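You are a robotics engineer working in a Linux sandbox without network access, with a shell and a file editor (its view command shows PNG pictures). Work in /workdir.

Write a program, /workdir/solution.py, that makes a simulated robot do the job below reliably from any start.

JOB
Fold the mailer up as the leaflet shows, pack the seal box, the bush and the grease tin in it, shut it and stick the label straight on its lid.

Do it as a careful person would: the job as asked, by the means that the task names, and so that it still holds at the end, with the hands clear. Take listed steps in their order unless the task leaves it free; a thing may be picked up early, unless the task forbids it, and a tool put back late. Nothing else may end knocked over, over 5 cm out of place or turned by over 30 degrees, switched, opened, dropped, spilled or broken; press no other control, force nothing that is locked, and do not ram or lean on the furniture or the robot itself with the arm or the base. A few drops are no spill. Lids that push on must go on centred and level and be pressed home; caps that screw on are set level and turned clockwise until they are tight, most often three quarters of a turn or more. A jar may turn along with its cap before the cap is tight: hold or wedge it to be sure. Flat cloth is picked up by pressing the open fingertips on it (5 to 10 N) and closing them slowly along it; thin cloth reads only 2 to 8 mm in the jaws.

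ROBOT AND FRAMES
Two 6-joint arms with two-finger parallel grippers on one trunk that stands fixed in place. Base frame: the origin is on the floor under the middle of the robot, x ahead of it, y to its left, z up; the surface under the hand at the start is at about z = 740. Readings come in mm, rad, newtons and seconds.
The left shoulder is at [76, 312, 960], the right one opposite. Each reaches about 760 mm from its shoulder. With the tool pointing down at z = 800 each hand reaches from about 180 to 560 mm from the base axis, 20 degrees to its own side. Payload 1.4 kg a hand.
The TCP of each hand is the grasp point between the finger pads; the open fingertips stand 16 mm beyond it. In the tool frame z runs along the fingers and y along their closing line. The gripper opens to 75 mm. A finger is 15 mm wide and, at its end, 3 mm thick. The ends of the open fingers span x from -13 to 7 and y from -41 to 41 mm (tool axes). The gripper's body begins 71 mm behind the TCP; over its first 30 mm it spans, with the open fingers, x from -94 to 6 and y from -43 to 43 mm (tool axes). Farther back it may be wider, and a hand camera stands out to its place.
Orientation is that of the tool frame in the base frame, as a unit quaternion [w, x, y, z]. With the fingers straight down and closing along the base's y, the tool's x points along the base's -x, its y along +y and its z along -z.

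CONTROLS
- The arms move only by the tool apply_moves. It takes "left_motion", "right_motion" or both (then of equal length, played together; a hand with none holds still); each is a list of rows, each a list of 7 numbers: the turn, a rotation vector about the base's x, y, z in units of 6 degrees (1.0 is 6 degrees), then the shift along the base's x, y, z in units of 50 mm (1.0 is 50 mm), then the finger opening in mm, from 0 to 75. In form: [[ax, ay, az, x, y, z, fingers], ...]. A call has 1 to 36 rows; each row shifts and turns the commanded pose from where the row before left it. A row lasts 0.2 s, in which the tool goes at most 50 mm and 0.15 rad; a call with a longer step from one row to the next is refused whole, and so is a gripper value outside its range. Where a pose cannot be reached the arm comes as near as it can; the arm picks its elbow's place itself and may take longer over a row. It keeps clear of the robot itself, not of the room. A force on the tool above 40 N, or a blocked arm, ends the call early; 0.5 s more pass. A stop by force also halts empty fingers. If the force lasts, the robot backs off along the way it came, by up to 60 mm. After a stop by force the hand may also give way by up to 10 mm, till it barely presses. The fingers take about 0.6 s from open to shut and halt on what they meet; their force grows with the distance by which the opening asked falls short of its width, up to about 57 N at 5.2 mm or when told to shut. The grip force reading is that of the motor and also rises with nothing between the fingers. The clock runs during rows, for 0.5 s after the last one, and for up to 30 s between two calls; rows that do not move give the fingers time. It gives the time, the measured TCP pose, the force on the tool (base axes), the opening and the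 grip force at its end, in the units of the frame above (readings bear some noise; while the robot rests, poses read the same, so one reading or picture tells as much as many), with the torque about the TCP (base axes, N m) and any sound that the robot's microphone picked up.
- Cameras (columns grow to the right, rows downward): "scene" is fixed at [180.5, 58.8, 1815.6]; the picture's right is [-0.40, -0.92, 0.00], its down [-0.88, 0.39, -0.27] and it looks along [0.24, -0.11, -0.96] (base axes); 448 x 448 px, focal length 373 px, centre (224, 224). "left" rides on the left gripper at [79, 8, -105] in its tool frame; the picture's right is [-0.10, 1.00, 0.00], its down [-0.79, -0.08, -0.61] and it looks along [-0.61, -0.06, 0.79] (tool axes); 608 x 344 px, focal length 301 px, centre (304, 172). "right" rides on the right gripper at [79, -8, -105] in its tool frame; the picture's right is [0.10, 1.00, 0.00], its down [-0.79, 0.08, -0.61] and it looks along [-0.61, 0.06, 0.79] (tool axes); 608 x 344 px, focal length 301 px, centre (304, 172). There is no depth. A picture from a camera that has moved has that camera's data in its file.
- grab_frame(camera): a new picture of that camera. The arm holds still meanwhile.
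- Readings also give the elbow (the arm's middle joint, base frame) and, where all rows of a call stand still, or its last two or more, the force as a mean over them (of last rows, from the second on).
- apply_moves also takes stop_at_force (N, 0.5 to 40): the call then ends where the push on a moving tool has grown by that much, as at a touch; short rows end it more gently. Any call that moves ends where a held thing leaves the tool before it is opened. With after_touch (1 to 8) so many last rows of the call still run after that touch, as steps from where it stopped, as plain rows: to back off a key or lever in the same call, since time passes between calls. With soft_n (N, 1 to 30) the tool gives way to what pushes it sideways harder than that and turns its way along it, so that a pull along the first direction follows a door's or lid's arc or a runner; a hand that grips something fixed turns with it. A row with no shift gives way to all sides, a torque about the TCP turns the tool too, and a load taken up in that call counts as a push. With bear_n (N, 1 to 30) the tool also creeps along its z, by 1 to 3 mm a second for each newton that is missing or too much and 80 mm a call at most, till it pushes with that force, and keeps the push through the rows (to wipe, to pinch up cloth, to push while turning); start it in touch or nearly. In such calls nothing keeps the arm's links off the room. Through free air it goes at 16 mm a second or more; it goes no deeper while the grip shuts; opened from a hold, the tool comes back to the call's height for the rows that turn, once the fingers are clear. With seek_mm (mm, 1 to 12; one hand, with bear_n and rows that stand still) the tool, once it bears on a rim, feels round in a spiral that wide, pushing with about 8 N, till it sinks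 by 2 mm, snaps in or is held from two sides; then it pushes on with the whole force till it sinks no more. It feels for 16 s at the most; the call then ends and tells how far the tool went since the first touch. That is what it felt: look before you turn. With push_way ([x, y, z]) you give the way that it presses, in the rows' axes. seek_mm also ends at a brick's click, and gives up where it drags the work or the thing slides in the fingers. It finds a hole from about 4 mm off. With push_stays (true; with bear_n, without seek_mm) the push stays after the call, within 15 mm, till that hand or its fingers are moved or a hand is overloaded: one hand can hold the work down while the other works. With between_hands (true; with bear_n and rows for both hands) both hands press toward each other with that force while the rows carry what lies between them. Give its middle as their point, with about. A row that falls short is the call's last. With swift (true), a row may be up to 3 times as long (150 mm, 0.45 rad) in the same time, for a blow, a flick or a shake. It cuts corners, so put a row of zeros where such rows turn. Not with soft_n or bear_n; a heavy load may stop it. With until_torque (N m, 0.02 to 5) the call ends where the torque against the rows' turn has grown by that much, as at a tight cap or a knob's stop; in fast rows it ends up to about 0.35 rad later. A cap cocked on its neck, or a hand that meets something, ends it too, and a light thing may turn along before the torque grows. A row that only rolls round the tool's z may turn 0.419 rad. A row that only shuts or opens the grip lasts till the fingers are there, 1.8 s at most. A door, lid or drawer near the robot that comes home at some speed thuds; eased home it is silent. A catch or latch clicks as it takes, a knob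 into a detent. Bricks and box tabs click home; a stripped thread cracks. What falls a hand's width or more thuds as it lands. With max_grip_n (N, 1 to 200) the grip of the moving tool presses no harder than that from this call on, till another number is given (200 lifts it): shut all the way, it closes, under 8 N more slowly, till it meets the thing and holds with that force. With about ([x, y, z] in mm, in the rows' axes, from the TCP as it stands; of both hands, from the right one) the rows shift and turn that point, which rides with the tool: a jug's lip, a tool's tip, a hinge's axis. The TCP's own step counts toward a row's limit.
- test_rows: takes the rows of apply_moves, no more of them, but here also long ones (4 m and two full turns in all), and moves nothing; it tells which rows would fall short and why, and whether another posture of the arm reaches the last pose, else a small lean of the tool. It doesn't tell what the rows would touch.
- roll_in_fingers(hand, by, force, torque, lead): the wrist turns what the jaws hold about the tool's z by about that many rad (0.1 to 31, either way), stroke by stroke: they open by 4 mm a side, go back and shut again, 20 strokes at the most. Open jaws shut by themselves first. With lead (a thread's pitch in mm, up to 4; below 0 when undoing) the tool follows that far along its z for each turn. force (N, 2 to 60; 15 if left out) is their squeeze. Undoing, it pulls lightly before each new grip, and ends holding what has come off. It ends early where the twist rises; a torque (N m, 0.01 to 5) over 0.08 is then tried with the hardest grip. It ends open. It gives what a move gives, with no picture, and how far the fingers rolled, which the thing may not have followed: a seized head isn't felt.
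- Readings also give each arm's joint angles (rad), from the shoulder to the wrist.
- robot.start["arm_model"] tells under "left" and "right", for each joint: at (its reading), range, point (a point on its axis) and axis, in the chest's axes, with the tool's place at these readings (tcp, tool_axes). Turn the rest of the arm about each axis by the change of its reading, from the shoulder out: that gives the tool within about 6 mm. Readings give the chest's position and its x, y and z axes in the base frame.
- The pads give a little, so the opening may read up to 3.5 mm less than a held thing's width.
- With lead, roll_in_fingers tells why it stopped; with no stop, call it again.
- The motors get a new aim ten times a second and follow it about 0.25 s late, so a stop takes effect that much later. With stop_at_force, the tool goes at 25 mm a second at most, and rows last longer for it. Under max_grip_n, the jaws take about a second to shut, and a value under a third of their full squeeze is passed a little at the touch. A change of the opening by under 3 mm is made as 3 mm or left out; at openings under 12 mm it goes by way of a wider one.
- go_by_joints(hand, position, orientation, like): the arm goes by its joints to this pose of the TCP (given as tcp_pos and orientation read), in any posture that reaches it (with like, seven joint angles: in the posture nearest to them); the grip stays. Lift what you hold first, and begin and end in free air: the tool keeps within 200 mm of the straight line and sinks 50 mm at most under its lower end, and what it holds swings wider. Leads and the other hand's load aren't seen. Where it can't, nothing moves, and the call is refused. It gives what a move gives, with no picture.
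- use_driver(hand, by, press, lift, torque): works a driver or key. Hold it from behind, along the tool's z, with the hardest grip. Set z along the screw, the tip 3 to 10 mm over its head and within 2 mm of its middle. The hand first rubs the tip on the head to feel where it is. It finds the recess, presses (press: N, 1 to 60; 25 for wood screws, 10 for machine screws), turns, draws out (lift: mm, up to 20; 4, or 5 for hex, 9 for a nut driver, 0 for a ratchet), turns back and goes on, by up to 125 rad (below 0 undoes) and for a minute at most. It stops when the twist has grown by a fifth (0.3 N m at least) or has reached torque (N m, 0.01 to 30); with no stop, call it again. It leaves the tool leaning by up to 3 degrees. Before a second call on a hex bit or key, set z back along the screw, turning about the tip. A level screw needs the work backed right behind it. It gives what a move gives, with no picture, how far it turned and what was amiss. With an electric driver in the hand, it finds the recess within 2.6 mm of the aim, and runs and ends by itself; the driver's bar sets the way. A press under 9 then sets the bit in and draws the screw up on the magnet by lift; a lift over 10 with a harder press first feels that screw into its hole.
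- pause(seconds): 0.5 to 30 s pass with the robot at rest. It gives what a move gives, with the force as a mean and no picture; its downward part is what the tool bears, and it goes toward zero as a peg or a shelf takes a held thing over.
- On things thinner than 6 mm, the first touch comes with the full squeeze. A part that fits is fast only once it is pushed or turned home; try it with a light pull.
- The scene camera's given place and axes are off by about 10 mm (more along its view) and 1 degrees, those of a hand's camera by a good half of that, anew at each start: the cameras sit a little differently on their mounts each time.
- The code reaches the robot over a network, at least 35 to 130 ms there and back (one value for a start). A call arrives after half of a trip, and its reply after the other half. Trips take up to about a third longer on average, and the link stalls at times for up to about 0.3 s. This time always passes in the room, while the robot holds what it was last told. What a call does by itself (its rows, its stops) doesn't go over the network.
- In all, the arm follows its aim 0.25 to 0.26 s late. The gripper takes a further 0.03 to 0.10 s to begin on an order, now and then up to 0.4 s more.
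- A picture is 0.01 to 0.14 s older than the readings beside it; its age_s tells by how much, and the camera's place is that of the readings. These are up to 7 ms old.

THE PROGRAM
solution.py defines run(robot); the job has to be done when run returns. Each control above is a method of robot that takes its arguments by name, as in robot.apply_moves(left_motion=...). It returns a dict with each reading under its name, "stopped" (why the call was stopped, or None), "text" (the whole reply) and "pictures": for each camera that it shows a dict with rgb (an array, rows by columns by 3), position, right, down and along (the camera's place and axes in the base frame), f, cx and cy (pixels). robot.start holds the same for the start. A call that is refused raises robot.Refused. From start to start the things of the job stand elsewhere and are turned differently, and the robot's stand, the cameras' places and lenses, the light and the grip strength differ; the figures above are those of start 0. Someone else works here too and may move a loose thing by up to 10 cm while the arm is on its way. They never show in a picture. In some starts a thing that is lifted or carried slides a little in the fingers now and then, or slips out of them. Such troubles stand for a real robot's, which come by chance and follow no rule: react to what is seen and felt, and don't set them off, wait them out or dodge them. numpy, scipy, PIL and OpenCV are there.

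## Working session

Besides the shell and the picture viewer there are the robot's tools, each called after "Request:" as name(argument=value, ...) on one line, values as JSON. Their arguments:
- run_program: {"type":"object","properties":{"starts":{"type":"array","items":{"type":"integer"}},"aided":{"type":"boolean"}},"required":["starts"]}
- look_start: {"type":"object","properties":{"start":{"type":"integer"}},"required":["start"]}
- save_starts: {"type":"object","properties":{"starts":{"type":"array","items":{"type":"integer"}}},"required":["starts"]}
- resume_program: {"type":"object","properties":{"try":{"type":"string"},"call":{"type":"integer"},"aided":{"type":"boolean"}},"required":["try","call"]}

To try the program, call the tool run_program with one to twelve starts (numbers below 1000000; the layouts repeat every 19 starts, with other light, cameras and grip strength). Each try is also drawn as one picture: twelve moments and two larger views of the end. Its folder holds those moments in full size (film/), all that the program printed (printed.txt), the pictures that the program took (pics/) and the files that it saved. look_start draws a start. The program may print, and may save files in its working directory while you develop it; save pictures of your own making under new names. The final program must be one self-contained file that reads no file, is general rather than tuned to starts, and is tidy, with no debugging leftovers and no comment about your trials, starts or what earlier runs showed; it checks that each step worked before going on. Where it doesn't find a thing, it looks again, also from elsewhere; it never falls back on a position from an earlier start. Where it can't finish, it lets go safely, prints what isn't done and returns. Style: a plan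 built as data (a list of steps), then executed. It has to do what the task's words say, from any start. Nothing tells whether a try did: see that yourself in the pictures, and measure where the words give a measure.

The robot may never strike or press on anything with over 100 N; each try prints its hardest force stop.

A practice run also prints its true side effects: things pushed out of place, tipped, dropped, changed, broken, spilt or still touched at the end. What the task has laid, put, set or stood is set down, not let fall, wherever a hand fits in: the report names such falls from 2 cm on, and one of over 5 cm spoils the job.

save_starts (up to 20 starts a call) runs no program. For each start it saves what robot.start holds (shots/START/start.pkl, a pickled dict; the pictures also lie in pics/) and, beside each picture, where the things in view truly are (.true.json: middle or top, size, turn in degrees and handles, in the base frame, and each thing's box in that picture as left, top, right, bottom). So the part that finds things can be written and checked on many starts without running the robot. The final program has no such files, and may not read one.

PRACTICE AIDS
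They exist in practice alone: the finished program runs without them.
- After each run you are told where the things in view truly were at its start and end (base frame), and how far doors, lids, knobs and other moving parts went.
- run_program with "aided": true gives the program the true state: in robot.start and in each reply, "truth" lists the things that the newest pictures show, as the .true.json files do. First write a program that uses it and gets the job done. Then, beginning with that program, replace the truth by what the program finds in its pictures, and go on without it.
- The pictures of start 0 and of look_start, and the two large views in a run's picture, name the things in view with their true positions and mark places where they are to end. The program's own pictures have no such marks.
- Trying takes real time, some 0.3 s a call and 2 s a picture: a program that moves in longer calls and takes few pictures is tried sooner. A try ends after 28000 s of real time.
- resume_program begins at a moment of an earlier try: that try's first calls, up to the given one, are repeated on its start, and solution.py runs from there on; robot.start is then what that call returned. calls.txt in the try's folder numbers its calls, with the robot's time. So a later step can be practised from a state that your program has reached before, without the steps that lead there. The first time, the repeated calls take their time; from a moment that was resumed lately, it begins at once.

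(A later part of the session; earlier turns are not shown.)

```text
truly, parts that move: mailer front wall turns from 90 (shut) to 0 (open) degrees: 0 at the start, 0 to 124.5 on the way, 89.4 at the end; mailer right front ear turns from 90 (shut) to 0 (open) degrees: -0 at the start, -0 to 171.9 on the way, 89.5 at the end; mailer left front ear turns from 90 (shut) to 0 (open) degrees: -0 at the start, -0 to 164.3 on the way, 89.5 at the end; mailer right outer wall turns from 90 (shut) to 0 (open) degrees: -0 at the start, -0 to 91.1 on the way, 89.6 at the end; mailer right wall top turns from 90 (shut) to 0 (open) degrees: 0 at the start, -0.2 to 91.5 on the way, 80.6 at the end; mailer right inner wall turns from 90 (shut) to 0 (open) degrees: 0 at the start, 0 to 108 on the way, 98.6 at the end; mailer left outer wall turns from 90 (shut) to 0 (open) degrees: -0 at the start, -0 to 90.6 on the way, 89.6 at the end; mailer back wall turns from 90 (shut) to 0 (open) degrees: -0 at the start, -0 to 137.8 on the way, 91 at the end

start 176: the program ran to its end; ended at 1440 s after 720 calls; force stops 0; side effects: none; picture: runs/122_start176/film.png
truly, at the start (base frame, mm): mailer middle [440.0, -51.0, 741.0], turned -91.0 degrees; seal box middle [476.0, 268.0, 748.0], turned -32.0 degrees; mailer inside top [444.0, -51.0, 743.0], turned -91.0 degrees; bush middle [608.0, 206.0, 749.0], turned 171.0 degrees; grease tin middle [608.0, 294.0, 749.0], turned -75.0 degrees; label middle [626.0, -426.0, 815.0], turned -94.0 degrees; mailer right front ear middle [357.0, -161.0, 741.0], turned to -0.0 degrees (shut 90.0, open 0.0); mailer front wall middle [357.0, -50.0, 741.0], turned to 0.0 degrees (shut 90.0, open 0.0); mailer right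 outer wall middle [439.0, -171.0, 741.0], turned to -0.0 degrees (shut 90.0, open 0.0); mailer right wall top middle [438.0, -204.0, 741.0], turned to 0.0 degrees (shut 90.0, open 0.0); mailer right inner wall middle [438.0, -236.0, 741.0], turned to 0.0 degrees (shut 90.0, open 0.0); mailer left front ear middle [359.0, 61.0, 741.0], turned to -0.0 degrees (shut 90.0, open 0.0); mailer right back ear middle [521.0, -163.0, 741.0], turned to 0.0 degrees (shut 90.0, open 0.0); mailer back wall middle [524.0, -51.0, 741.0], turned to -0.0 degrees (shut 90.0, open 0.0); mailer left outer wall middle [441.0, 70.0, 741.0], turned to -0.0 degrees (shut 90.0, open 0.0); mailer left wall top middle [442.0, 103.0, 741.0], turned to 0.0 degrees (shut 90.0, open 0.0)
truly, at the end (base frame, mm): label middle [469.0, -6.0, 800.0], turned -79.0 degrees; mailer left wall top middle [446.0, 102.0, 801.0], turned to 80.6 degrees (shut 90.0, open 0.0); mailer left outer wall middle [445.0, 105.0, 771.0], turned to 89.6 degrees (shut 90.0, open 0.0); mailer left inner wall middle [446.0, 98.0, 773.0], turned to 98.6 degrees (shut 90.0, open 0.0); mailer left lid wing middle [448.0, 93.0, 777.0], turned to 92.9 degrees (shut 90.0, open 0.0); mailer right wall top middle [482.0, -70.0, 801.0], turned to 75.9 degrees (shut 90.0, open 0.0); mailer right outer wall middle [483.0, -73.0, 771.0], turned to 89.7 degrees (shut 90.0, open 0.0); mailer right inner wall middle [481.0, -66.0, 773.0], turned to 103.2 degrees (shut 90.0, open 0.0); label feeder middle [664.0, -428.0, 777.0], turned -94.0 degrees; mailer lid middle [464.0, 16.0, 798.0], turned to 91.5 degrees (shut 90.0, open 0.0); mailer front wall middle [411.0, 5.0, 771.0], turned to 89.4 degrees (shut 90.0, open 0.0); mailer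 tuck flap middle [414.0, 5.0, 770.0], turned to 88.1 degrees (shut 90.0, open 0.0)
truly, parts that move: mailer right front ear turns from 90 (shut) to 0 (open) degrees: -0 at the start, -0 to 168.8 on the way, 89.5 at the end; mailer front wall turns from 90 (shut) to 0 (open) degrees: 0 at the start, 0 to 132 on the way, 89.4 at the end; mailer right outer wall turns from 90 (shut) to 0 (open) degrees: -0 at the start, -0 to 91.7 on the way, 89.7 at the end; mailer right wall top turns from 90 (shut) to 0 (open) degrees: 0 at the start, 0 to 82.2 on the way, 75.9 at the end; mailer right inner wall turns from 90 (shut) to 0 (open) degrees: 0 at the start, 0 to 112.4 on the way, 103.2 at the end; mailer left front ear turns from 90 (shut) to 0 (open) degrees: -0 at the start, -0 to 165.6 on the way, 89.5 at the end; mailer right back ear turns from 90 (shut) to 0 (open) degrees: 0 at the start, -7.8 to 171.9 on the way, 89.5 at the end; mailer back wall turns from 90 (shut) to 0 (open) degrees: -0 at the start, -0 to 139.9 on the way, 91 at the end

start 177: the program ran to its end; ended at 1526 s after 755 calls; force stops 0; side effects: none; picture: runs/122_start177/film.png
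truly, at the start (base frame, mm): mailer middle [253.0, -95.0, 741.0], turned -60.0 degrees; seal box middle [448.0, 298.0, 748.0], turned 79.0 degrees; mailer inside top [257.0, -93.0, 743.0], turned -60.0 degrees; bush middle [199.0, 301.0, 749.0], turned -67.0 degrees; grease tin middle [327.0, 217.0, 749.0], turned -26.0 degrees; label middle [356.0, -367.0, 815.0], turned -59.0 degrees; mailer right outer wall middle [313.0, -199.0, 741.0], turned to -0.0 degrees (shut 90.0, open 0.0); mailer right back ear middle [380.0, -151.0, 741.0], turned to 0.0 degrees (shut 90.0, open 0.0); mailer back wall middle [326.0, -53.0, 741.0], turned to -0.0 degrees (shut 90.0, open 0.0); mailer right wall top middle [329.0, -228.0, 741.0], turned to 0.0 degrees (shut 90.0, open 0.0); mailer right front ear middle [237.0, -232.0, 741.0], turned to -0.0 degrees (shut 90.0, open 0.0); mailer front wall middle [181.0, -136.0, 741.0], turned to 0.0 degrees (shut 90.0, open 0.0); mailer right inner wall middle [345.0, -256.0, 741.0], turned to 0.0 degrees (shut 90.0, open 0.0); mailer right lid wing middle [447.0, -100.0, 741.0], turned to 0.0 degrees (shut 90.0, open 0.0); mailer lid middle [397.0, -13.0, 741.0], turned to -0.0 degrees (shut 90.0, open 0.0); mailer left lid wing middle [347.0, 75.0, 741.0], turned to 0.0 degrees (shut 90.0, open 0.0)
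truly, at the end (base frame, mm): mailer middle [465.0, 101.0, 741.0], turned -78.0 degrees; label middle [466.0, 83.0, 800.0], turned -79.0 degrees; label feeder middle [388.0, -348.0, 777.0], turned -59.0 degrees; mailer left wall top middle [446.0, 187.0, 801.0], turned to 82.7 degrees (shut 90.0, open 0.0); mailer left outer wall middle [446.0, 190.0, 771.0], turned to 89.6 degrees (shut 90.0, open 0.0); mailer left inner wall middle [447.0, 183.0, 772.0], turned to 96.5 degrees (shut 90.0, open 0.0); mailer left lid wing middle [449.0, 178.0, 777.0], turned to 93.3 degrees (shut 90.0, open 0.0); mailer lid middle [465.0, 101.0, 798.0], turned to 91.5 degrees (shut 90.0, open 0.0); mailer front wall middle [412.0, 90.0, 771.0], turned to 89.4 degrees (shut 90.0, open 0.0); mailer tuck flap middle [415.0, 91.0, 770.0], turned to 88.1 degrees (shut 90.0, open 0.0); mailer back wall middle [517.0, 112.0, 771.0], turned to 91.0 degrees (shut 90.0, open 0.0); mailer right wall top middle [483.0, 16.0, 801.0], turned to 79.8 degrees (shut 90.0, open 0.0); mailer right inner wall middle [482.0, 19.0, 773.0], turned to 99.4 degrees (shut 90.0, open 0.0); mailer right outer wall middle [484.0, 12.0, 771.0], turned to 89.6 degrees (shut 90.0, open 0.0); brass silencer middle [697.0, 456.0, 759.0], turned -65.0 degrees
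truly, parts that move: mailer right outer wall turns from 90 (shut) to 0 (open) degrees: -0 at the start, -2.5 to 91 on the way, 89.6 at the end; mailer right back ear turns from 90 (shut) to 0 (open) degrees: 0 at the start, -7.2 to 172 on the way, 89.5 at the end; mailer back wall turns from 90 (shut) to 0 (open) degrees: -0 at the start, -0 to 139.5 on the way, 91 at the end; mailer right wall top turns from 90 (shut) to 0 (open) degrees: 0 at the start, -0.3 to 89.4 on the way, 79.8 at the end; mailer right front ear turns from 90 (shut) to 0 (open) degrees: -0 at the start, -0 to 163.6 on the way, 89.6 at the end; mailer front wall turns from 90 (shut) to 0 (open) degrees: 0 at the start, 0 to 120.2 on the way, 89.4 at the end; mailer right inner wall turns from 90 (shut) to 0 (open) degrees: 0 at the start, 0 to 106 on the way, 99.4 at the end; mailer right lid wing turns from 90 (shut) to 0 (open) degrees: 0 at the start, -1.2 to 158.2 on the way, 92.7 at the end

start 178: the program ran to its end; ended at 1753 s after 850 calls; force stops 0; side effects: none; picture: runs/122_start178/film.png
truly, at the start (base frame, mm): mailer middle [326.0, 69.0, 741.0], turned -79.0 degrees; seal box middle [505.0, 410.0, 748.0], turned -81.0 degrees; mailer inside top [329.0, 70.0, 743.0], turned -79.0 degrees; bush middle [534.0, 494.0, 749.0], turned 18.0 degrees; grease tin middle [247.0, 401.0, 749.0], turned -107.0 degrees; label middle [462.0, -152.0, 815.0], turned -78.0 degrees; mailer front wall middle [244.0, 52.0, 741.0], turned to 0.0 degrees (shut 90.0, open 0.0); mailer right front ear middle [267.0, -56.0, 741.0], turned to -0.0 degrees (shut 90.0, open 0.0); mailer right outer wall middle [350.0, -49.0, 741.0], turned to -0.0 degrees (shut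 90.0, open 0.0); mailer right wall top middle [356.0, -81.0, 741.0], turned to 0.0 degrees (shut 90.0, open 0.0); mailer left front ear middle [223.0, 161.0, 741.0], turned to -0.0 degrees (shut 90.0, open 0.0); mailer back wall middle [408.0, 86.0, 741.0], turned to -0.0 degrees (shut 90.0, open 0.0); mailer right inner wall middle [363.0, -113.0, 741.0], turned to 0.0 degrees (shut 90.0, open 0.0); mailer right back ear middle [428.0, -24.0, 741.0], turned to 0.0 degrees (shut 90.0, open 0.0); mailer left outer wall middle [302.0, 187.0, 741.0], turned to -0.0 degrees (shut 90.0, open 0.0); mailer left wall top middle [295.0, 219.0, 741.0], turned to 0.0 degrees (shut 90.0, open 0.0)
truly, at the end (base frame, mm): label middle [430.0, 93.0, 800.0], turned -77.0 degrees; mailer left wall top middle [404.0, 194.0, 801.0], turned to 81.1 degrees (shut 90.0, open 0.0); mailer left outer wall middle [403.0, 197.0, 771.0], turned to 89.6 degrees (shut 90.0, open 0.0); mailer left inner wall middle [405.0, 190.0, 773.0], turned to 98.2 degrees (shut 90.0, open 0.0); mailer left lid wing middle [407.0, 185.0, 777.0], turned to 92.0 degrees (shut 90.0, open 0.0); mailer lid middle [427.0, 109.0, 798.0], turned to 91.5 degrees (shut 90.0, open 0.0); mailer front wall middle [374.0, 95.0, 771.0], turned to 89.4 degrees (shut 90.0, open 0.0); mailer tuck flap middle [377.0, 96.0, 770.0], turned to 88.1 degrees (shut 90.0, open 0.0); label feeder middle [500.0, -144.0, 777.0], turned -78.0 degrees; mailer back wall middle [478.0, 122.0, 771.0], turned to 91.0 degrees (shut 90.0, open 0.0); mailer right wall top middle [448.0, 24.0, 801.0], turned to 79.6 degrees (shut 90.0, open 0.0); mailer right inner wall middle [447.0, 28.0, 773.0], turned to 99.6 degrees (shut 90.0, open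 0.0); mailer right outer wall middle [449.0, 21.0, 771.0], turned to 89.6 degrees (shut 90.0, open 0.0)
truly, parts that move: mailer front wall turns from 90 (shut) to 0 (open) degrees: 0 at the start, 0 to 118.2 on the way, 89.4 at the end; mailer right front ear turns from 90 (shut) to 0 (open) degrees: -0 at the start, -0 to 162.1 on the way, 89.5 at the end; mailer right outer wall turns from 90 (shut) to 0 (open) degrees: -0 at the start, -0 to 90.9 on the way, 89.6 at the end; mailer right wall top turns from 90 (shut) to 0 (open) degrees: 0 at the start, -0.3 to 80.7 on the way, 79.6 at the end; mailer left front ear turns from 90 (shut) to 0 (open) degrees: -0 at the start, -0 to 165.1 on the way, 89.5 at the end; mailer back wall turns from 90 (shut) to 0 (open) degrees: -0 at the start, -0 to 138.8 on the way, 91 at the end; mailer right inner wall turns from 90 (shut) to 0 (open) degrees: 0 at the start, 0 to 110.7 on the way, 99.6 at the end; mailer right back ear turns from 90 (shut) to 0 (open) degrees: 0 at the start, -6.2 to 172 on the way, 89.5 at the end

start 179: the program ran to its end; ended at 1560 s after 777 calls; force stops 0; side effects: none; picture: runs/122_start179/film.png
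truly, at the start (base frame, mm): mailer middle [282.0, 119.0, 741.0], turned -96.0 degrees; seal box middle [435.0, 537.0, 748.0], turned -89.0 degrees; mailer inside top [286.0, 119.0, 743.0], turned -96.0 degrees; bush middle [368.0, 341.0, 749.0], turned 152.0 degrees; grease tin middle [270.0, 404.0, 749.0], turned -149.0 degrees; label middle [490.0, -146.0, 815.0], turned -89.0 degrees; mailer right outer wall middle [270.0, -1.0, 741.0], turned to -0.0 degrees (shut 90.0, open 0.0); mailer right wall top middle [267.0, -33.0, 741.0], turned to 0.0 degrees (shut 90.0, open 0.0); mailer right back ear middle [353.0, 1.0, 741.0], turned to 0.0 degrees (shut 90.0, open 0.0); mailer right front ear middle [189.0, 17.0, 741.0], turned to -0.0 degrees (shut 90.0, open 0.0); mailer right inner wall middle [264.0, -65.0, 741.0], turned to 0.0 degrees (shut 90.0, open 0.0); mailer back wall middle [365.0, 111.0, 741.0], turned to -0.0 degrees (shut 90.0, open 0.0); mailer front wall middle [199.0, 127.0, 741.0], turned to -0.0 degrees (shut 90.0, open 0.0); mailer right lid wing middle [437.0, 3.0, 741.0], turned to 0.0 degrees (shut 90.0, open 0.0); mailer lid middle [446.0, 103.0, 741.0], turned to -0.0 degrees (shut 90.0, open 0.0); mailer left inner wall middle [300.0, 304.0, 741.0], turned to 0.0 degrees (shut 90.0, open 0.0)
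truly, at the end (base frame, mm): label middle [441.0, 104.0, 800.0], turned -78.0 degrees; mailer left wall top middle [416.0, 209.0, 801.0], turned to 80.4 degrees (shut 90.0, open 0.0); mailer left outer wall middle [416.0, 212.0, 771.0], turned to 89.6 degrees (shut 90.0, open 0.0); mailer left inner wall middle [417.0, 205.0, 773.0], turned to 98.8 degrees (shut 90.0, open 0.0); mailer left lid wing middle [419.0, 199.0, 777.0], turned to 93.4 degrees (shut 90.0, open 0.0); mailer lid middle [436.0, 123.0, 798.0], turned to 91.5 degrees (shut 90.0, open 0.0); mailer front wall middle [383.0, 111.0, 771.0], turned to 89.4 degrees (shut 90.0, open 0.0); mailer tuck flap middle [386.0, 112.0, 770.0], turned to 88.1 degrees (shut 90.0, open 0.0); mailer back wall middle [488.0, 135.0, 771.0], turned to 91.0 degrees (shut 90.0, open 0.0); label feeder middle [528.0, -146.0, 777.0], turned -89.0 degrees; mailer right wall top middle [455.0, 37.0, 801.0], turned to 81.3 degrees (shut 90.0, open 0.0); mailer right inner wall middle [454.0, 41.0, 773.0], turned to 97.9 degrees (shut 90.0, open 0.0); mailer right outer wall middle [456.0, 34.0, 771.0], turned to 89.6 degrees (shut 90.0, open 0.0)
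truly, parts that move: mailer right outer wall turns from 90 (shut) to 0 (open) degrees: -0 at the start, -0.5 to 91.1 on the way, 89.6 at the end; mailer right wall top turns from 90 (shut) to 0 (open) degrees: 0 at the start, -0.3 to 96.4 on the way, 81.3 at the end; mailer right back ear turns from 90 (shut) to 0 (open) degrees: 0 at the start, -8.6 to 172 on the way, 89.5 at the end; mailer right front ear turns from 90 (shut) to 0 (open) degrees: -0 at the start, -0 to 163.4 on the way, 89.5 at the end; mailer right inner wall turns from 90 (shut) to 0 (open) degrees: 0 at the start, 0 to 109.4 on the way, 97.9 at the end; mailer back wall turns from 90 (shut) to 0 (open) degrees: -0 at the start, -0 to 140.3 on the way, 91 at the end; mailer front wall turns from 90 (shut) to 0 (open) degrees: -0 at the start, -0 to 119.2 on the way, 89.4 at the end; mailer right lid wing turns from 90 (shut) to 0 (open) degrees: 0 at the start, -1.1 to 160.2 on the way, 93.4 at the end

start 180: the program ran to its end; ended at 1341 s after 675 calls; force stops 0; side effects: none; picture: runs/122_start180/film.png
truly, at the start (base frame, mm): mailer middle [344.0, -46.0, 741.0], turned -99.0 degrees; seal box middle [583.0, 313.0, 748.0], turned -49.0 degrees; mailer inside top [348.0, -47.0, 743.0], turned -99.0 degrees; bush middle [458.0, 408.0, 749.0], turned 137.0 degrees; grease tin middle [574.0, 220.0, 749.0], turned -135.0 degrees; label middle [553.0, -253.0, 815.0], turned -79.0 degrees; mailer front wall middle [262.0, -33.0, 741.0], turned to 0.0 degrees (shut 90.0, open 0.0); mailer right front ear middle [245.0, -143.0, 741.0], turned to -0.0 degrees (shut 90.0, open 0.0); mailer right outer wall middle [325.0, -165.0, 741.0], turned to -0.0 degrees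 (shut 90.0, open 0.0); mailer right wall top middle [319.0, -198.0, 741.0], turned to 0.0 degrees (shut 90.0, open 0.0); mailer left front ear middle [281.0, 77.0, 741.0], turned to -0.0 degrees (shut 90.0, open 0.0); mailer back wall middle [427.0, -60.0, 741.0], turned to -0.0 degrees (shut 90.0, open 0.0); mailer right inner wall middle [314.0, -230.0, 741.0], turned to 0.0 degrees (shut 90.0, open 0.0); mailer right back ear middle [407.0, -169.0, 741.0], turned to 0.0 degrees (shut 90.0, open 0.0); mailer left outer wall middle [363.0, 73.0, 741.0], turned to -0.0 degrees (shut 90.0, open 0.0); mailer left wall top middle [369.0, 105.0, 741.0], turned to 0.0 degrees (shut 90.0, open 0.0)
truly, at the end (base frame, mm): label middle [462.0, -8.0, 800.0], turned -80.0 degrees; mailer left wall top middle [439.0, 105.0, 801.0], turned to 80.8 degrees (shut 90.0, open 0.0); mailer left outer wall middle [438.0, 108.0, 771.0], turned to 89.6 degrees (shut 90.0, open 0.0); mailer left inner wall middle [440.0, 101.0, 773.0], turned to 98.5 degrees (shut 90.0, open 0.0); label feeder middle [590.0, -246.0, 777.0], turned -79.0 degrees; mailer left lid wing middle [442.0, 96.0, 777.0], turned to 92.7 degrees (shut 90.0, open 0.0); mailer right wall top middle [474.0, -67.0, 801.0], turned to 80.9 degrees (shut 90.0, open 0.0); mailer right outer wall middle [475.0, -70.0, 771.0], turned to 89.6 degrees (shut 90.0, open 0.0); mailer right inner wall middle [473.0, -63.0, 773.0], turned to 98.3 degrees (shut 90.0, open 0.0); mailer lid middle [457.0, 19.0, 798.0], turned to 91.5 degrees (shut 90.0, open 0.0); mailer front wall middle [403.0, 8.0, 771.0], turned to 89.4 degrees (shut 90.0, open 0.0); mailer tuck flap middle [406.0, 8.0, 770.0], turned to 88.1 degrees (shut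 90.0, open 0.0); mailer back wall middle [509.0, 30.0, 771.0], turned to 91.0 degrees (shut 90.0, open 0.0)
truly, parts that move: mailer front wall turns from 90 (shut) to 0 (open) degrees: 0 at the start, 0 to 127.1 on the way, 89.4 at the end; mailer right front ear turns from 90 (shut) to 0 (open) degrees: -0 at the start, -0 to 166.7 on the way, 89.5 at the end; mailer right outer wall turns from 90 (shut) to 0 (open) degrees: -0 at the start, -0 to 90.7 on the way, 89.6 at the end; mailer right wall top turns from 90 (shut) to 0 (open) degrees: 0 at the start, -0.3 to 92.6 on the way, 80.9 at the end; mailer left front ear turns from 90 (shut) to 0 (open) degrees: -0 at the start, -0 to 170.8 on the way, 89.5 at the end; mailer back wall turns from 90 (shut) to 0 (open) degrees: -0 at the start, -0 to 139.8 on the way, 91 at the end; mailer right inner wall turns from 90 (shut) to 0 (open) degrees: 0 at the start, 0 to 109.1 on the way, 98.3 at the end; mailer right back ear turns from 90 (shut) to 0 (open) degrees: 0 at the start, -7.5 to 172 on the way, 89.5 at the end

start 181: the program ran to its end; ended at 1503 s after 731 calls; force stops 0; side effects: none; picture: runs/122_start181/film.png
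truly, at the start (base frame, mm): mailer middle [411.0, 151.0, 741.0], turned -111.0 degrees; seal box middle [616.0, 418.0, 748.0], turned -124.0 degrees; mailer inside top [414.0, 150.0, 743.0], turned -111.0 degrees; bush middle [393.0, 392.0, 749.0], turned -103.0 degrees; grease tin middle [584.0, 314.0, 749.0], turned -34.0 degrees; label middle [434.0, -323.0, 815.0], turned -68.0 degrees; mailer left front ear middle [373.0, 284.0, 741.0], turned to -0.0 degrees (shut 90.0, open 0.0); mailer right inner wall middle [345.0, -22.0, 741.0], turned to 0.0 degrees (shut 90.0, open 0.0); mailer right wall top middle [356.0, 8.0, 741.0], turned to 0.0 degrees (shut 90.0, open 0.0); mailer right front ear middle [294.0, 76.0, 741.0], turned to -0.0 degrees (shut 90.0, open 0.0); mailer right outer wall middle [368.0, 39.0, 741.0], turned to -0.0 degrees (shut 90.0, open 0.0); mailer front wall middle [333.0, 181.0, 741.0], turned to 0.0 degrees (shut 90.0, open 0.0); mailer left outer wall middle [453.0, 264.0, 741.0], turned to -0.0 degrees (shut 90.0, open 0.0); mailer left wall top middle [465.0, 295.0, 741.0], turned to 0.0 degrees (shut 90.0, open 0.0); mailer left inner wall middle [476.0, 325.0, 741.0], turned to 0.0 degrees (shut 90.0, open 0.0); mailer right back ear middle [448.0, 18.0, 741.0], turned to 0.0 degrees (shut 90.0, open 0.0)
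truly, at the end (base frame, mm): label middle [437.0, 67.0, 800.0], turned -78.0 degrees; label feeder middle [469.0, -309.0, 777.0], turned -68.0 degrees; mailer left wall top middle [417.0, 171.0, 801.0], turned to 82.2 degrees (shut 90.0, open 0.0); mailer left outer wall middle [416.0, 174.0, 771.0], turned to 89.6 degrees (shut 90.0, open 0.0); mailer left inner wall middle [418.0, 167.0, 772.0], turned to 97.1 degrees (shut 90.0, open 0.0); mailer left lid wing middle [420.0, 162.0, 777.0], turned to 92.6 degrees (shut 90.0, open 0.0); mailer lid middle [435.0, 85.0, 798.0], turned to 91.5 degrees (shut 90.0, open 0.0); mailer front wall middle [382.0, 74.0, 771.0], turned to 89.4 degrees (shut 90.0, open 0.0); mailer tuck flap middle [385.0, 75.0, 770.0], turned to 88.1 degrees (shut 90.0, open 0.0); mailer back wall middle [487.0, 96.0, 771.0], turned to 91.0 degrees (shut 90.0, open 0.0); mailer right wall top middle [453.0, -1.0, 801.0], turned to 80.2 degrees (shut 90.0, open 0.0); mailer right inner wall middle [452.0, 3.0, 773.0], turned to 99.0 degrees (shut 90.0, open 0.0); mailer right outer wall middle [454.0, -4.0, 771.0], turned to 89.6 degrees (shut 90.0, open 0.0)
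truly, parts that move: mailer left front ear turns from 90 (shut) to 0 (open) degrees: -0 at the start, -0 to 166.2 on the way, 89.5 at the end; mailer right inner wall turns from 90 (shut) to 0 (open) degrees: 0 at the start, 0 to 110.3 on the way, 99 at the end; mailer right wall top turns from 90 (shut) to 0 (open) degrees: 0 at the start, -0.1 to 87.6 on the way, 80.2 at the end; mailer right front ear turns from 90 (shut) to 0 (open) degrees: -0 at the start, -0 to 162.3 on the way, 90 at the end; mailer right outer wall turns from 90 (shut) to 0 (open) degrees: -0 at the start, -0 to 90.7 on the way, 89.6 at the end; mailer front wall turns from 90 (shut) to 0 (open) degrees: 0 at the start, 0 to 123.3 on the way, 89.4 at the end; mailer left outer wall turns from 90 (shut) to 0 (open) degrees: -0 at the start, -0.5 to 90.6 on the way, 89.6 at the end; mailer left wall top turns from 90 (shut) to 0 (open) degrees: 0 at the start, -0.2 to 97.9 on the way, 82.2 at the end

start 182: the program ran to its end; ended at 1442 s after 696 calls; force stops 0; side effects: none; picture: runs/122_start182/film.png
truly, at the start (base frame, mm): mailer middle [315.0, -137.0, 741.0], turned -127.0 degrees; seal box middle [242.0, 83.0, 748.0], turned -127.0 degrees; mailer inside top [319.0, -140.0, 743.0], turned -127.0 degrees; bush middle [480.0, 334.0, 749.0], turned -163.0 degrees; grease tin middle [254.0, 175.0, 749.0], turned 35.0 degrees; label middle [412.0, -445.0, 815.0], turned -55.0 degrees; mailer left front ear middle [317.0, 1.0, 741.0], turned to -0.0 degrees (shut 90.0, open 0.0); mailer left inner wall middle [428.0, 11.0, 741.0], turned to 0.0 degrees (shut 90.0, open 0.0); mailer left wall top middle [408.0, -15.0, 741.0], turned to 0.0 degrees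 (shut 90.0, open 0.0); mailer left outer wall middle [388.0, -41.0, 741.0], turned to -0.0 degrees (shut 90.0, open 0.0); mailer front wall middle [249.0, -87.0, 741.0], turned to 0.0 degrees (shut 90.0, open 0.0); mailer back wall middle [382.0, -188.0, 741.0], turned to -0.0 degrees (shut 90.0, open 0.0); mailer right outer wall middle [242.0, -233.0, 741.0], turned to -0.0 degrees (shut 90.0, open 0.0); mailer right front ear middle [183.0, -176.0, 741.0], turned to -0.0 degrees (shut 90.0, open 0.0); mailer right back ear middle [314.0, -275.0, 741.0], turned to 0.0 degrees (shut 90.0, open 0.0); mailer right wall top middle [223.0, -259.0, 741.0], turned to 0.0 degrees (shut 90.0, open 0.0)
truly, at the end (base frame, mm): label middle [468.0, -30.0, 800.0], turned -79.0 degrees; label feeder middle [443.0, -423.0, 777.0], turned -55.0 degrees; mailer right wall top middle [485.0, -95.0, 801.0], turned to 75.7 degrees (shut 90.0, open 0.0); mailer left wall top middle [447.0, 77.0, 801.0], turned to 82.3 degrees (shut 90.0, open 0.0); mailer right outer wall middle [485.0, -98.0, 771.0], turned to 89.7 degrees (shut 90.0, open 0.0); mailer left outer wall middle [447.0, 80.0, 771.0], turned to 89.6 degrees (shut 90.0, open 0.0); mailer right inner wall middle [484.0, -91.0, 773.0], turned to 103.4 degrees (shut 90.0, open 0.0); mailer left inner wall middle [448.0, 73.0, 772.0], turned to 97.0 degrees (shut 90.0, open 0.0); mailer left lid wing middle [450.0, 67.0, 777.0], turned to 94.0 degrees (shut 90.0, open 0.0); mailer front wall middle [413.0, -21.0, 771.0], turned to 89.4 degrees (shut 90.0, open 0.0); mailer tuck flap middle [416.0, -20.0, 770.0], turned to 88.1 degrees (shut 90.0, open 0.0); mailer lid middle [467.0, -9.0, 798.0], turned to 91.5 degrees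 (shut 90.0, open 0.0)
truly, parts that move: mailer left front ear turns from 90 (shut) to 0 (open) degrees: -0 at the start, -0 to 164 on the way, 89.5 at the end; mailer left inner wall turns from 90 (shut) to 0 (open) degrees: 0 at the start, 0 to 105.8 on the way, 97 at the end; mailer left wall top turns from 90 (shut) to 0 (open) degrees: 0 at the start, -0.2 to 97.9 on the way, 82.3 at the end; mailer left outer wall turns from 90 (shut) to 0 (open) degrees: -0 at the start, -0 to 90.6 on the way, 89.6 at the end; mailer front wall turns from 90 (shut) to 0 (open) degrees: 0 at the start, 0 to 122.8 on the way, 89.4 at the end; mailer back wall turns from 90 (shut) to 0 (open) degrees: -0 at the start, -0 to 138.1 on the way, 91 at the end; mailer right outer wall turns from 90 (shut) to 0 (open) degrees: -0 at the start, -0 to 91.2 on the way, 89.7 at the end; mailer right front ear turns from 90 (shut) to 0 (open) degrees: -0 at the start, -0 to 171 on the way, 89.6 at the end

start 183: the program ran to its end; ended at 1484 s after 707 calls; force stops 0; side effects: none; picture: runs/122_start183/film.png
truly, at the start (base frame, mm): mailer middle [314.0, 4.0, 741.0], turned -100.0 degrees; seal box middle [361.0, 394.0, 748.0], turned -27.0 degrees; mailer inside top [318.0, 4.0, 743.0], turned -100.0 degrees; bush middle [467.0, 337.0, 749.0], turned 114.0 degrees; grease tin middle [440.0, 246.0, 749.0], turned -110.0 degrees; label middle [512.0, -239.0, 815.0], turned -125.0 degrees; mailer front wall middle [232.0, 19.0, 741.0], turned to 0.0 degrees (shut 90.0, open 0.0); mailer right front ear middle [214.0, -91.0, 741.0], turned to -0.0 degrees (shut 90.0, open 0.0); mailer right outer wall middle [293.0, -114.0, 741.0], turned to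 -0.0 degrees (shut 90.0, open 0.0); mailer left inner wall middle [346.0, 187.0, 741.0], turned to 0.0 degrees (shut 90.0, open 0.0); mailer back wall middle [396.0, -10.0, 741.0], turned to -0.0 degrees (shut 90.0, open 0.0); mailer right wall top middle [287.0, -147.0, 741.0], turned to 0.0 degrees (shut 90.0, open 0.0); mailer left wall top middle [340.0, 156.0, 741.0], turned to 0.0 degrees (shut 90.0, open 0.0); mailer right back ear middle [376.0, -119.0, 741.0], turned to 0.0 degrees (shut 90.0, open 0.0); mailer left front ear middle [252.0, 128.0, 741.0], turned to -0.0 degrees (shut 90.0, open 0.0); mailer right inner wall middle [282.0, -178.0, 741.0], turned to 0.0 degrees (shut 90.0, open 0.0)
truly, at the end (base frame, mm): label middle [442.0, 134.0, 800.0], turned -78.0 degrees; mailer left wall top middle [417.0, 238.0, 801.0], turned to 82.2 degrees (shut 90.0, open 0.0); mailer left outer wall middle [417.0, 241.0, 771.0], turned to 89.6 degrees (shut 90.0, open 0.0); mailer left inner wall middle [418.0, 234.0, 772.0], turned to 97.0 degrees (shut 90.0, open 0.0); mailer left lid wing middle [420.0, 229.0, 777.0], turned to 93.4 degrees (shut 90.0, open 0.0); mailer lid middle [437.0, 152.0, 798.0], turned to 91.5 degrees (shut 90.0, open 0.0); mailer front wall middle [384.0, 140.0, 771.0], turned to 89.4 degrees (shut 90.0, open 0.0); mailer tuck flap middle [387.0, 141.0, 770.0], turned to 88.1 degrees (shut 90.0, open 0.0); label feeder middle [543.0, -261.0, 777.0], turned -125.0 degrees; mailer back wall middle [489.0, 164.0, 771.0], turned to 91.0 degrees (shut 90.0, open 0.0); mailer right wall top middle [456.0, 67.0, 801.0], turned to 76.4 degrees (shut 90.0, open 0.0); mailer right inner wall middle [455.0, 70.0, 773.0], turned to 102.7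 degrees (shut 90.0, open 0.0); mailer right outer wall middle [456.0, 63.0, 771.0], turned to 89.7 degrees (shut 90.0, open 0.0)
truly, parts that move: mailer front wall turns from 90 (shut) to 0 (open) degrees: 0 at the start, 0 to 121 on the way, 89.4 at the end; mailer right front ear turns from 90 (shut) to 0 (open) degrees: -0 at the start, -0 to 163.6 on the way, 89.8 at the end; mailer right outer wall turns from 90 (shut) to 0 (open) degrees: -0 at the start, -0 to 90.8 on the way, 89.7 at the end; mailer left inner wall turns from 90 (shut) to 0 (open) degrees: 0 at the start, 0 to 108.9 on the way, 97 at the end; mailer back wall turns from 90 (shut) to 0 (open) degrees: -0 at the start, -0 to 139.6 on the way, 91 at the end; mailer right wall top turns from 90 (shut) to 0 (open) degrees: 0 at the start, -0.2 to 91.2 on the way, 76.4 at the end; mailer left wall top turns from 90 (shut) to 0 (open) degrees: 0 at the start, -0.2 to 98.1 on the way, 82.2 at the end; mailer right back ear turns from 90 (shut) to 0 (open) degrees: 0 at the start, -7.1 to 172 on the way, 89.8 at the end

start 184: the program ran to its end; ended at 1583 s after 772 calls; force stops 0; side effects: none; picture: runs/122_start184/film.png
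truly, at the start (base frame, mm): mailer middle [260.0, 97.0, 741.0], turned -83.0 degrees; seal box middle [537.0, 339.0, 748.0], turned -95.0 degrees; mailer inside top [264.0, 97.0, 743.0], turned -83.0 degrees; bush middle [351.0, 343.0, 749.0], turned 130.0 degrees; grease tin middle [421.0, 273.0, 749.0], turned -163.0 degrees; label middle [384.0, -376.0, 815.0], turned -127.0 degrees; mailer right outer wall middle [274.0, -23.0, 741.0], turned to -0.0 degrees (shut 90.0, open 0.0); mailer right wall top middle [278.0, -55.0, 741.0], turned to 0.0 degrees (shut 90.0, open 0.0); mailer left back ear middle [327.0, 217.0, 741.0], turned to 0.0 degrees (shut 90.0, open 0.0); mailer right inner wall middle [282.0, -87.0, 741.0], turned to 0.0 degrees (shut 90.0, open 0.0); mailer left wall top middle [241.0, 249.0, 741.0], turned to 0.0 degrees (shut 90.0, open 0.0); mailer right front ear middle [192.0, -24.0, 741.0], turned to -0.0 degrees (shut 90.0, open 0.0); mailer left outer wall middle [245.0, 216.0, 741.0], turned to -0.0 degrees (shut 90.0, open 0.0); mailer left inner wall middle [237.0, 281.0, 741.0], turned to 0.0 degrees (shut 90.0, open 0.0); mailer right back ear middle [355.0, -3.0, 741.0], turned to 0.0 degrees (shut 90.0, open 0.0); mailer left lid wing middle [412.0, 218.0, 741.0], turned to 0.0 degrees (shut 90.0, open 0.0)
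truly, at the end (base frame, mm): label middle [442.0, 25.0, 801.0], turned -80.0 degrees; label feeder middle [414.0, -399.0, 777.0], turned -127.0 degrees; mailer left wall top middle [416.0, 134.0, 801.0], turned to 81.3 degrees (shut 90.0, open 0.0); mailer left outer wall middle [415.0, 137.0, 771.0], turned to 89.6 degrees (shut 90.0, open 0.0); mailer left inner wall middle [417.0, 130.0, 773.0], turned to 97.9 degrees (shut 90.0, open 0.0); mailer left lid wing middle [419.0, 125.0, 777.0], turned to 92.5 degrees (shut 90.0, open 0.0); mailer lid middle [436.0, 48.0, 798.0], turned to 91.5 degrees (shut 90.0, open 0.0); mailer front wall middle [382.0, 36.0, 771.0], turned to 89.4 degrees (shut 90.0, open 0.0); mailer tuck flap middle [385.0, 37.0, 770.0], turned to 88.1 degrees (shut 90.0, open 0.0); mailer back wall middle [487.0, 60.0, 771.0], turned to 91.0 degrees (shut 90.0, open 0.0); mailer right wall top middle [454.0, -38.0, 801.0], turned to 77.8 degrees (shut 90.0, open 0.0); mailer right outer wall middle [455.0, -41.0, 771.0], turned to 89.7 degrees (shut 90.0, open 0.0); mailer right inner wall middle [453.0, -34.0, 773.0], turned to 101.4 degrees (shut 90.0, open 0.0)
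truly, parts that move: mailer right outer wall turns from 90 (shut) to 0 (open) degrees: -0 at the start, -0 to 90.9 on the way, 89.7 at the end; mailer right wall top turns from 90 (shut) to 0 (open) degrees: 0 at the start, -0.2 to 89 on the way, 77.8 at the end; mailer left back ear turns from 90 (shut) to 0 (open) degrees: 0 at the start, -5.4 to 172 on the way, 89.5 at the end; mailer right inner wall turns from 90 (shut) to 0 (open) degrees: 0 at the start, 0 to 109.9 on the way, 101.4 at the end; mailer left wall top turns from 90 (shut) to 0 (open) degrees: 0 at the start, -0.1 to 98.2 on the way, 81.3 at the end; mailer right front ear turns from 90 (shut) to 0 (open) degrees: -0 at the start, -0 to 162.7 on the way, 89.5 at the end; mailer left outer wall turns from 90 (shut) to 0 (open) degrees: -0 at the start, -0 to 90.5 on the way, 89.6 at the end; mailer left inner wall turns from 90 (shut) to 0 (open) degrees: 0 at the start, 0 to 110.6 on the way, 97.9 at the end
shut the lid: the finger has slipped off the tuck flap
```

```bash
cd /workdir; ls -la runs/122_start174 runs/122_start174/pics | head -60; cat runs/122_start174/printed.txt | head -40; tail -8 runs/122_start174/calls.txt | cut -c1-300
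```

```text
runs/122_start174:
total 1280
drwxr-xr-x   4 agent agent    4096 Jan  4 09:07 .
drwxr-xr-x 272 agent agent   12288 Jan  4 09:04 ..
-rw-r--r--   1 agent agent    1033 Jan  1  1970 calls.txt
drwxr-xr-x   2 agent agent    4096 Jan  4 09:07 film
-rw-r--r--   1 agent agent 1150749 Jan  1  1970 film.png
drwxr-xr-x   2 agent agent    4096 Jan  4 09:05 pics
-rw-r--r--   1 agent agent       0 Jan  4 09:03 printed.txt
-rw-r--r--   1 agent agent  130517 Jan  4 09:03 solution.py

runs/122_start174/pics:
total 7840
drwxr-xr-x 2 agent agent   4096 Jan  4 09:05 .
drwxr-xr-x 4 agent agent   4096 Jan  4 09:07 ..
-rw-r--r-- 1 agent agent    196 Jan  1  1970 000_left.json
-rw-r--r-- 1 agent agent 259021 Jan  1  1970 000_left.png
-rw-r--r-- 1 agent agent    194 Jan  1  1970 000_right.json
-rw-r--r-- 1 agent agent 312729 Jan  1  1970 000_right.png
-rw-r--r-- 1 agent agent    192 Jan  1  1970 000_scene.json
-rw-r--r-- 1 agent agent 272554 Jan  1  1970 000_scene.png
-rw-r--r-- 1 agent agent    192 Jan  1  1970 002_scene.json
-rw-r--r-- 1 agent agent 265123 Jan  1  1970 002_scene.png
-rw-r--r-- 1 agent agent    196 Jan  1  1970 004_right.json
-rw-r--r-- 1 agent agent 301606 Jan  1  1970 004_right.png
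-rw-r--r-- 1 agent agent    197 Jan  1  1970 005_left.json
-rw-r--r-- 1 agent agent 241186 Jan  1  1970 005_left.png
-rw-r--r-- 1 agent agent    196 Jan  1  1970 007_right.json
-rw-r--r-- 1 agent agent 302168 Jan  1  1970 007_right.png
-rw-r--r-- 1 agent agent    198 Jan  1  1970 008_left.json
-rw-r--r-- 1 agent agent 242074 Jan  1  1970 008_left.png
-rw-r--r-- 1 agent agent    195 Jan  1  1970 011_right.json
-rw-r--r-- 1 agent agent 314571 Jan  1  1970 011_right.png
-rw-r--r-- 1 agent agent    196 Jan  1  1970 012_left.json
-rw-r--r-- 1 agent agent 257875 Jan  1  1970 012_left.png
-rw-r--r-- 1 agent agent    194 Jan  1  1970 014_right.json
-rw-r--r-- 1 agent agent 320066 Jan  1  1970 014_right.png
-rw-r--r-- 1 agent agent    195 Jan  1  1970 015_left.json
-rw-r--r-- 1 agent agent 259427 Jan  1  1970 015_left.png
-rw-r--r-- 1 agent agent    196 Jan  1  1970 019_right.json
-rw-r--r-- 1 agent agent 314031 Jan  1  1970 019_right.png
-rw-r--r-- 1 agent agent    197 Jan  1  1970 021_right.json
-rw-r--r-- 1 agent agent 307650 Jan  1  1970 021_right.png
-rw-r--r-- 1 agent agent    195 Jan  1  1970 024_right.json
-rw-r--r-- 1 agent agent 304915 Jan  1  1970 024_right.png
-rw-r--r-- 1 agent agent    198 Jan  1  1970 026_right.json
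-rw-r--r-- 1 agent agent 317247 Jan  1  1970 026_right.png
-rw-r--r-- 1 agent agent    196 Jan  1  1970 028_right.json
-rw-r--r-- 1 agent agent 309432 Jan  1  1970 028_right.png
-rw-r--r-- 1 agent agent    195 Jan  1  1970 031_right.json
-rw-r--r-- 1 agent agent 309385 Jan  1  1970 031_right.png
-rw-r--r-- 1 agent agent    193 Jan  1  1970 033_right.json
-rw-r--r-- 1 agent agent 312127 Jan  1  1970 033_right.png
-rw-r--r-- 1 agent agent    195 Jan  1  1970 036_right.json
-rw-r--r-- 1 agent agent 305810 Jan  1  1970 036_right.png
-rw-r--r-- 1 agent agent    196 Jan  1  1970 040_left.json
-rw-r--r-- 1 agent agent 247714 Jan  1  1970 040_left.png
-rw-r--r-- 1 agent agent    195 Jan  1  1970 042_left.json
-rw-r--r-- 1 agent agent 250495 Jan  1  1970 042_left.png
-rw-r--r-- 1 agent agent    196 Jan  1  1970 045_left.json
42 59.1 s grab_frame
43 63.9 s apply_moves
44 64.0 s grab_frame
45 66.8 s apply_moves
46 66.9 s grab_frame
47 70.2 s apply_moves
48 70.4 s grab_frame
49 77.4 s apply_moves
```

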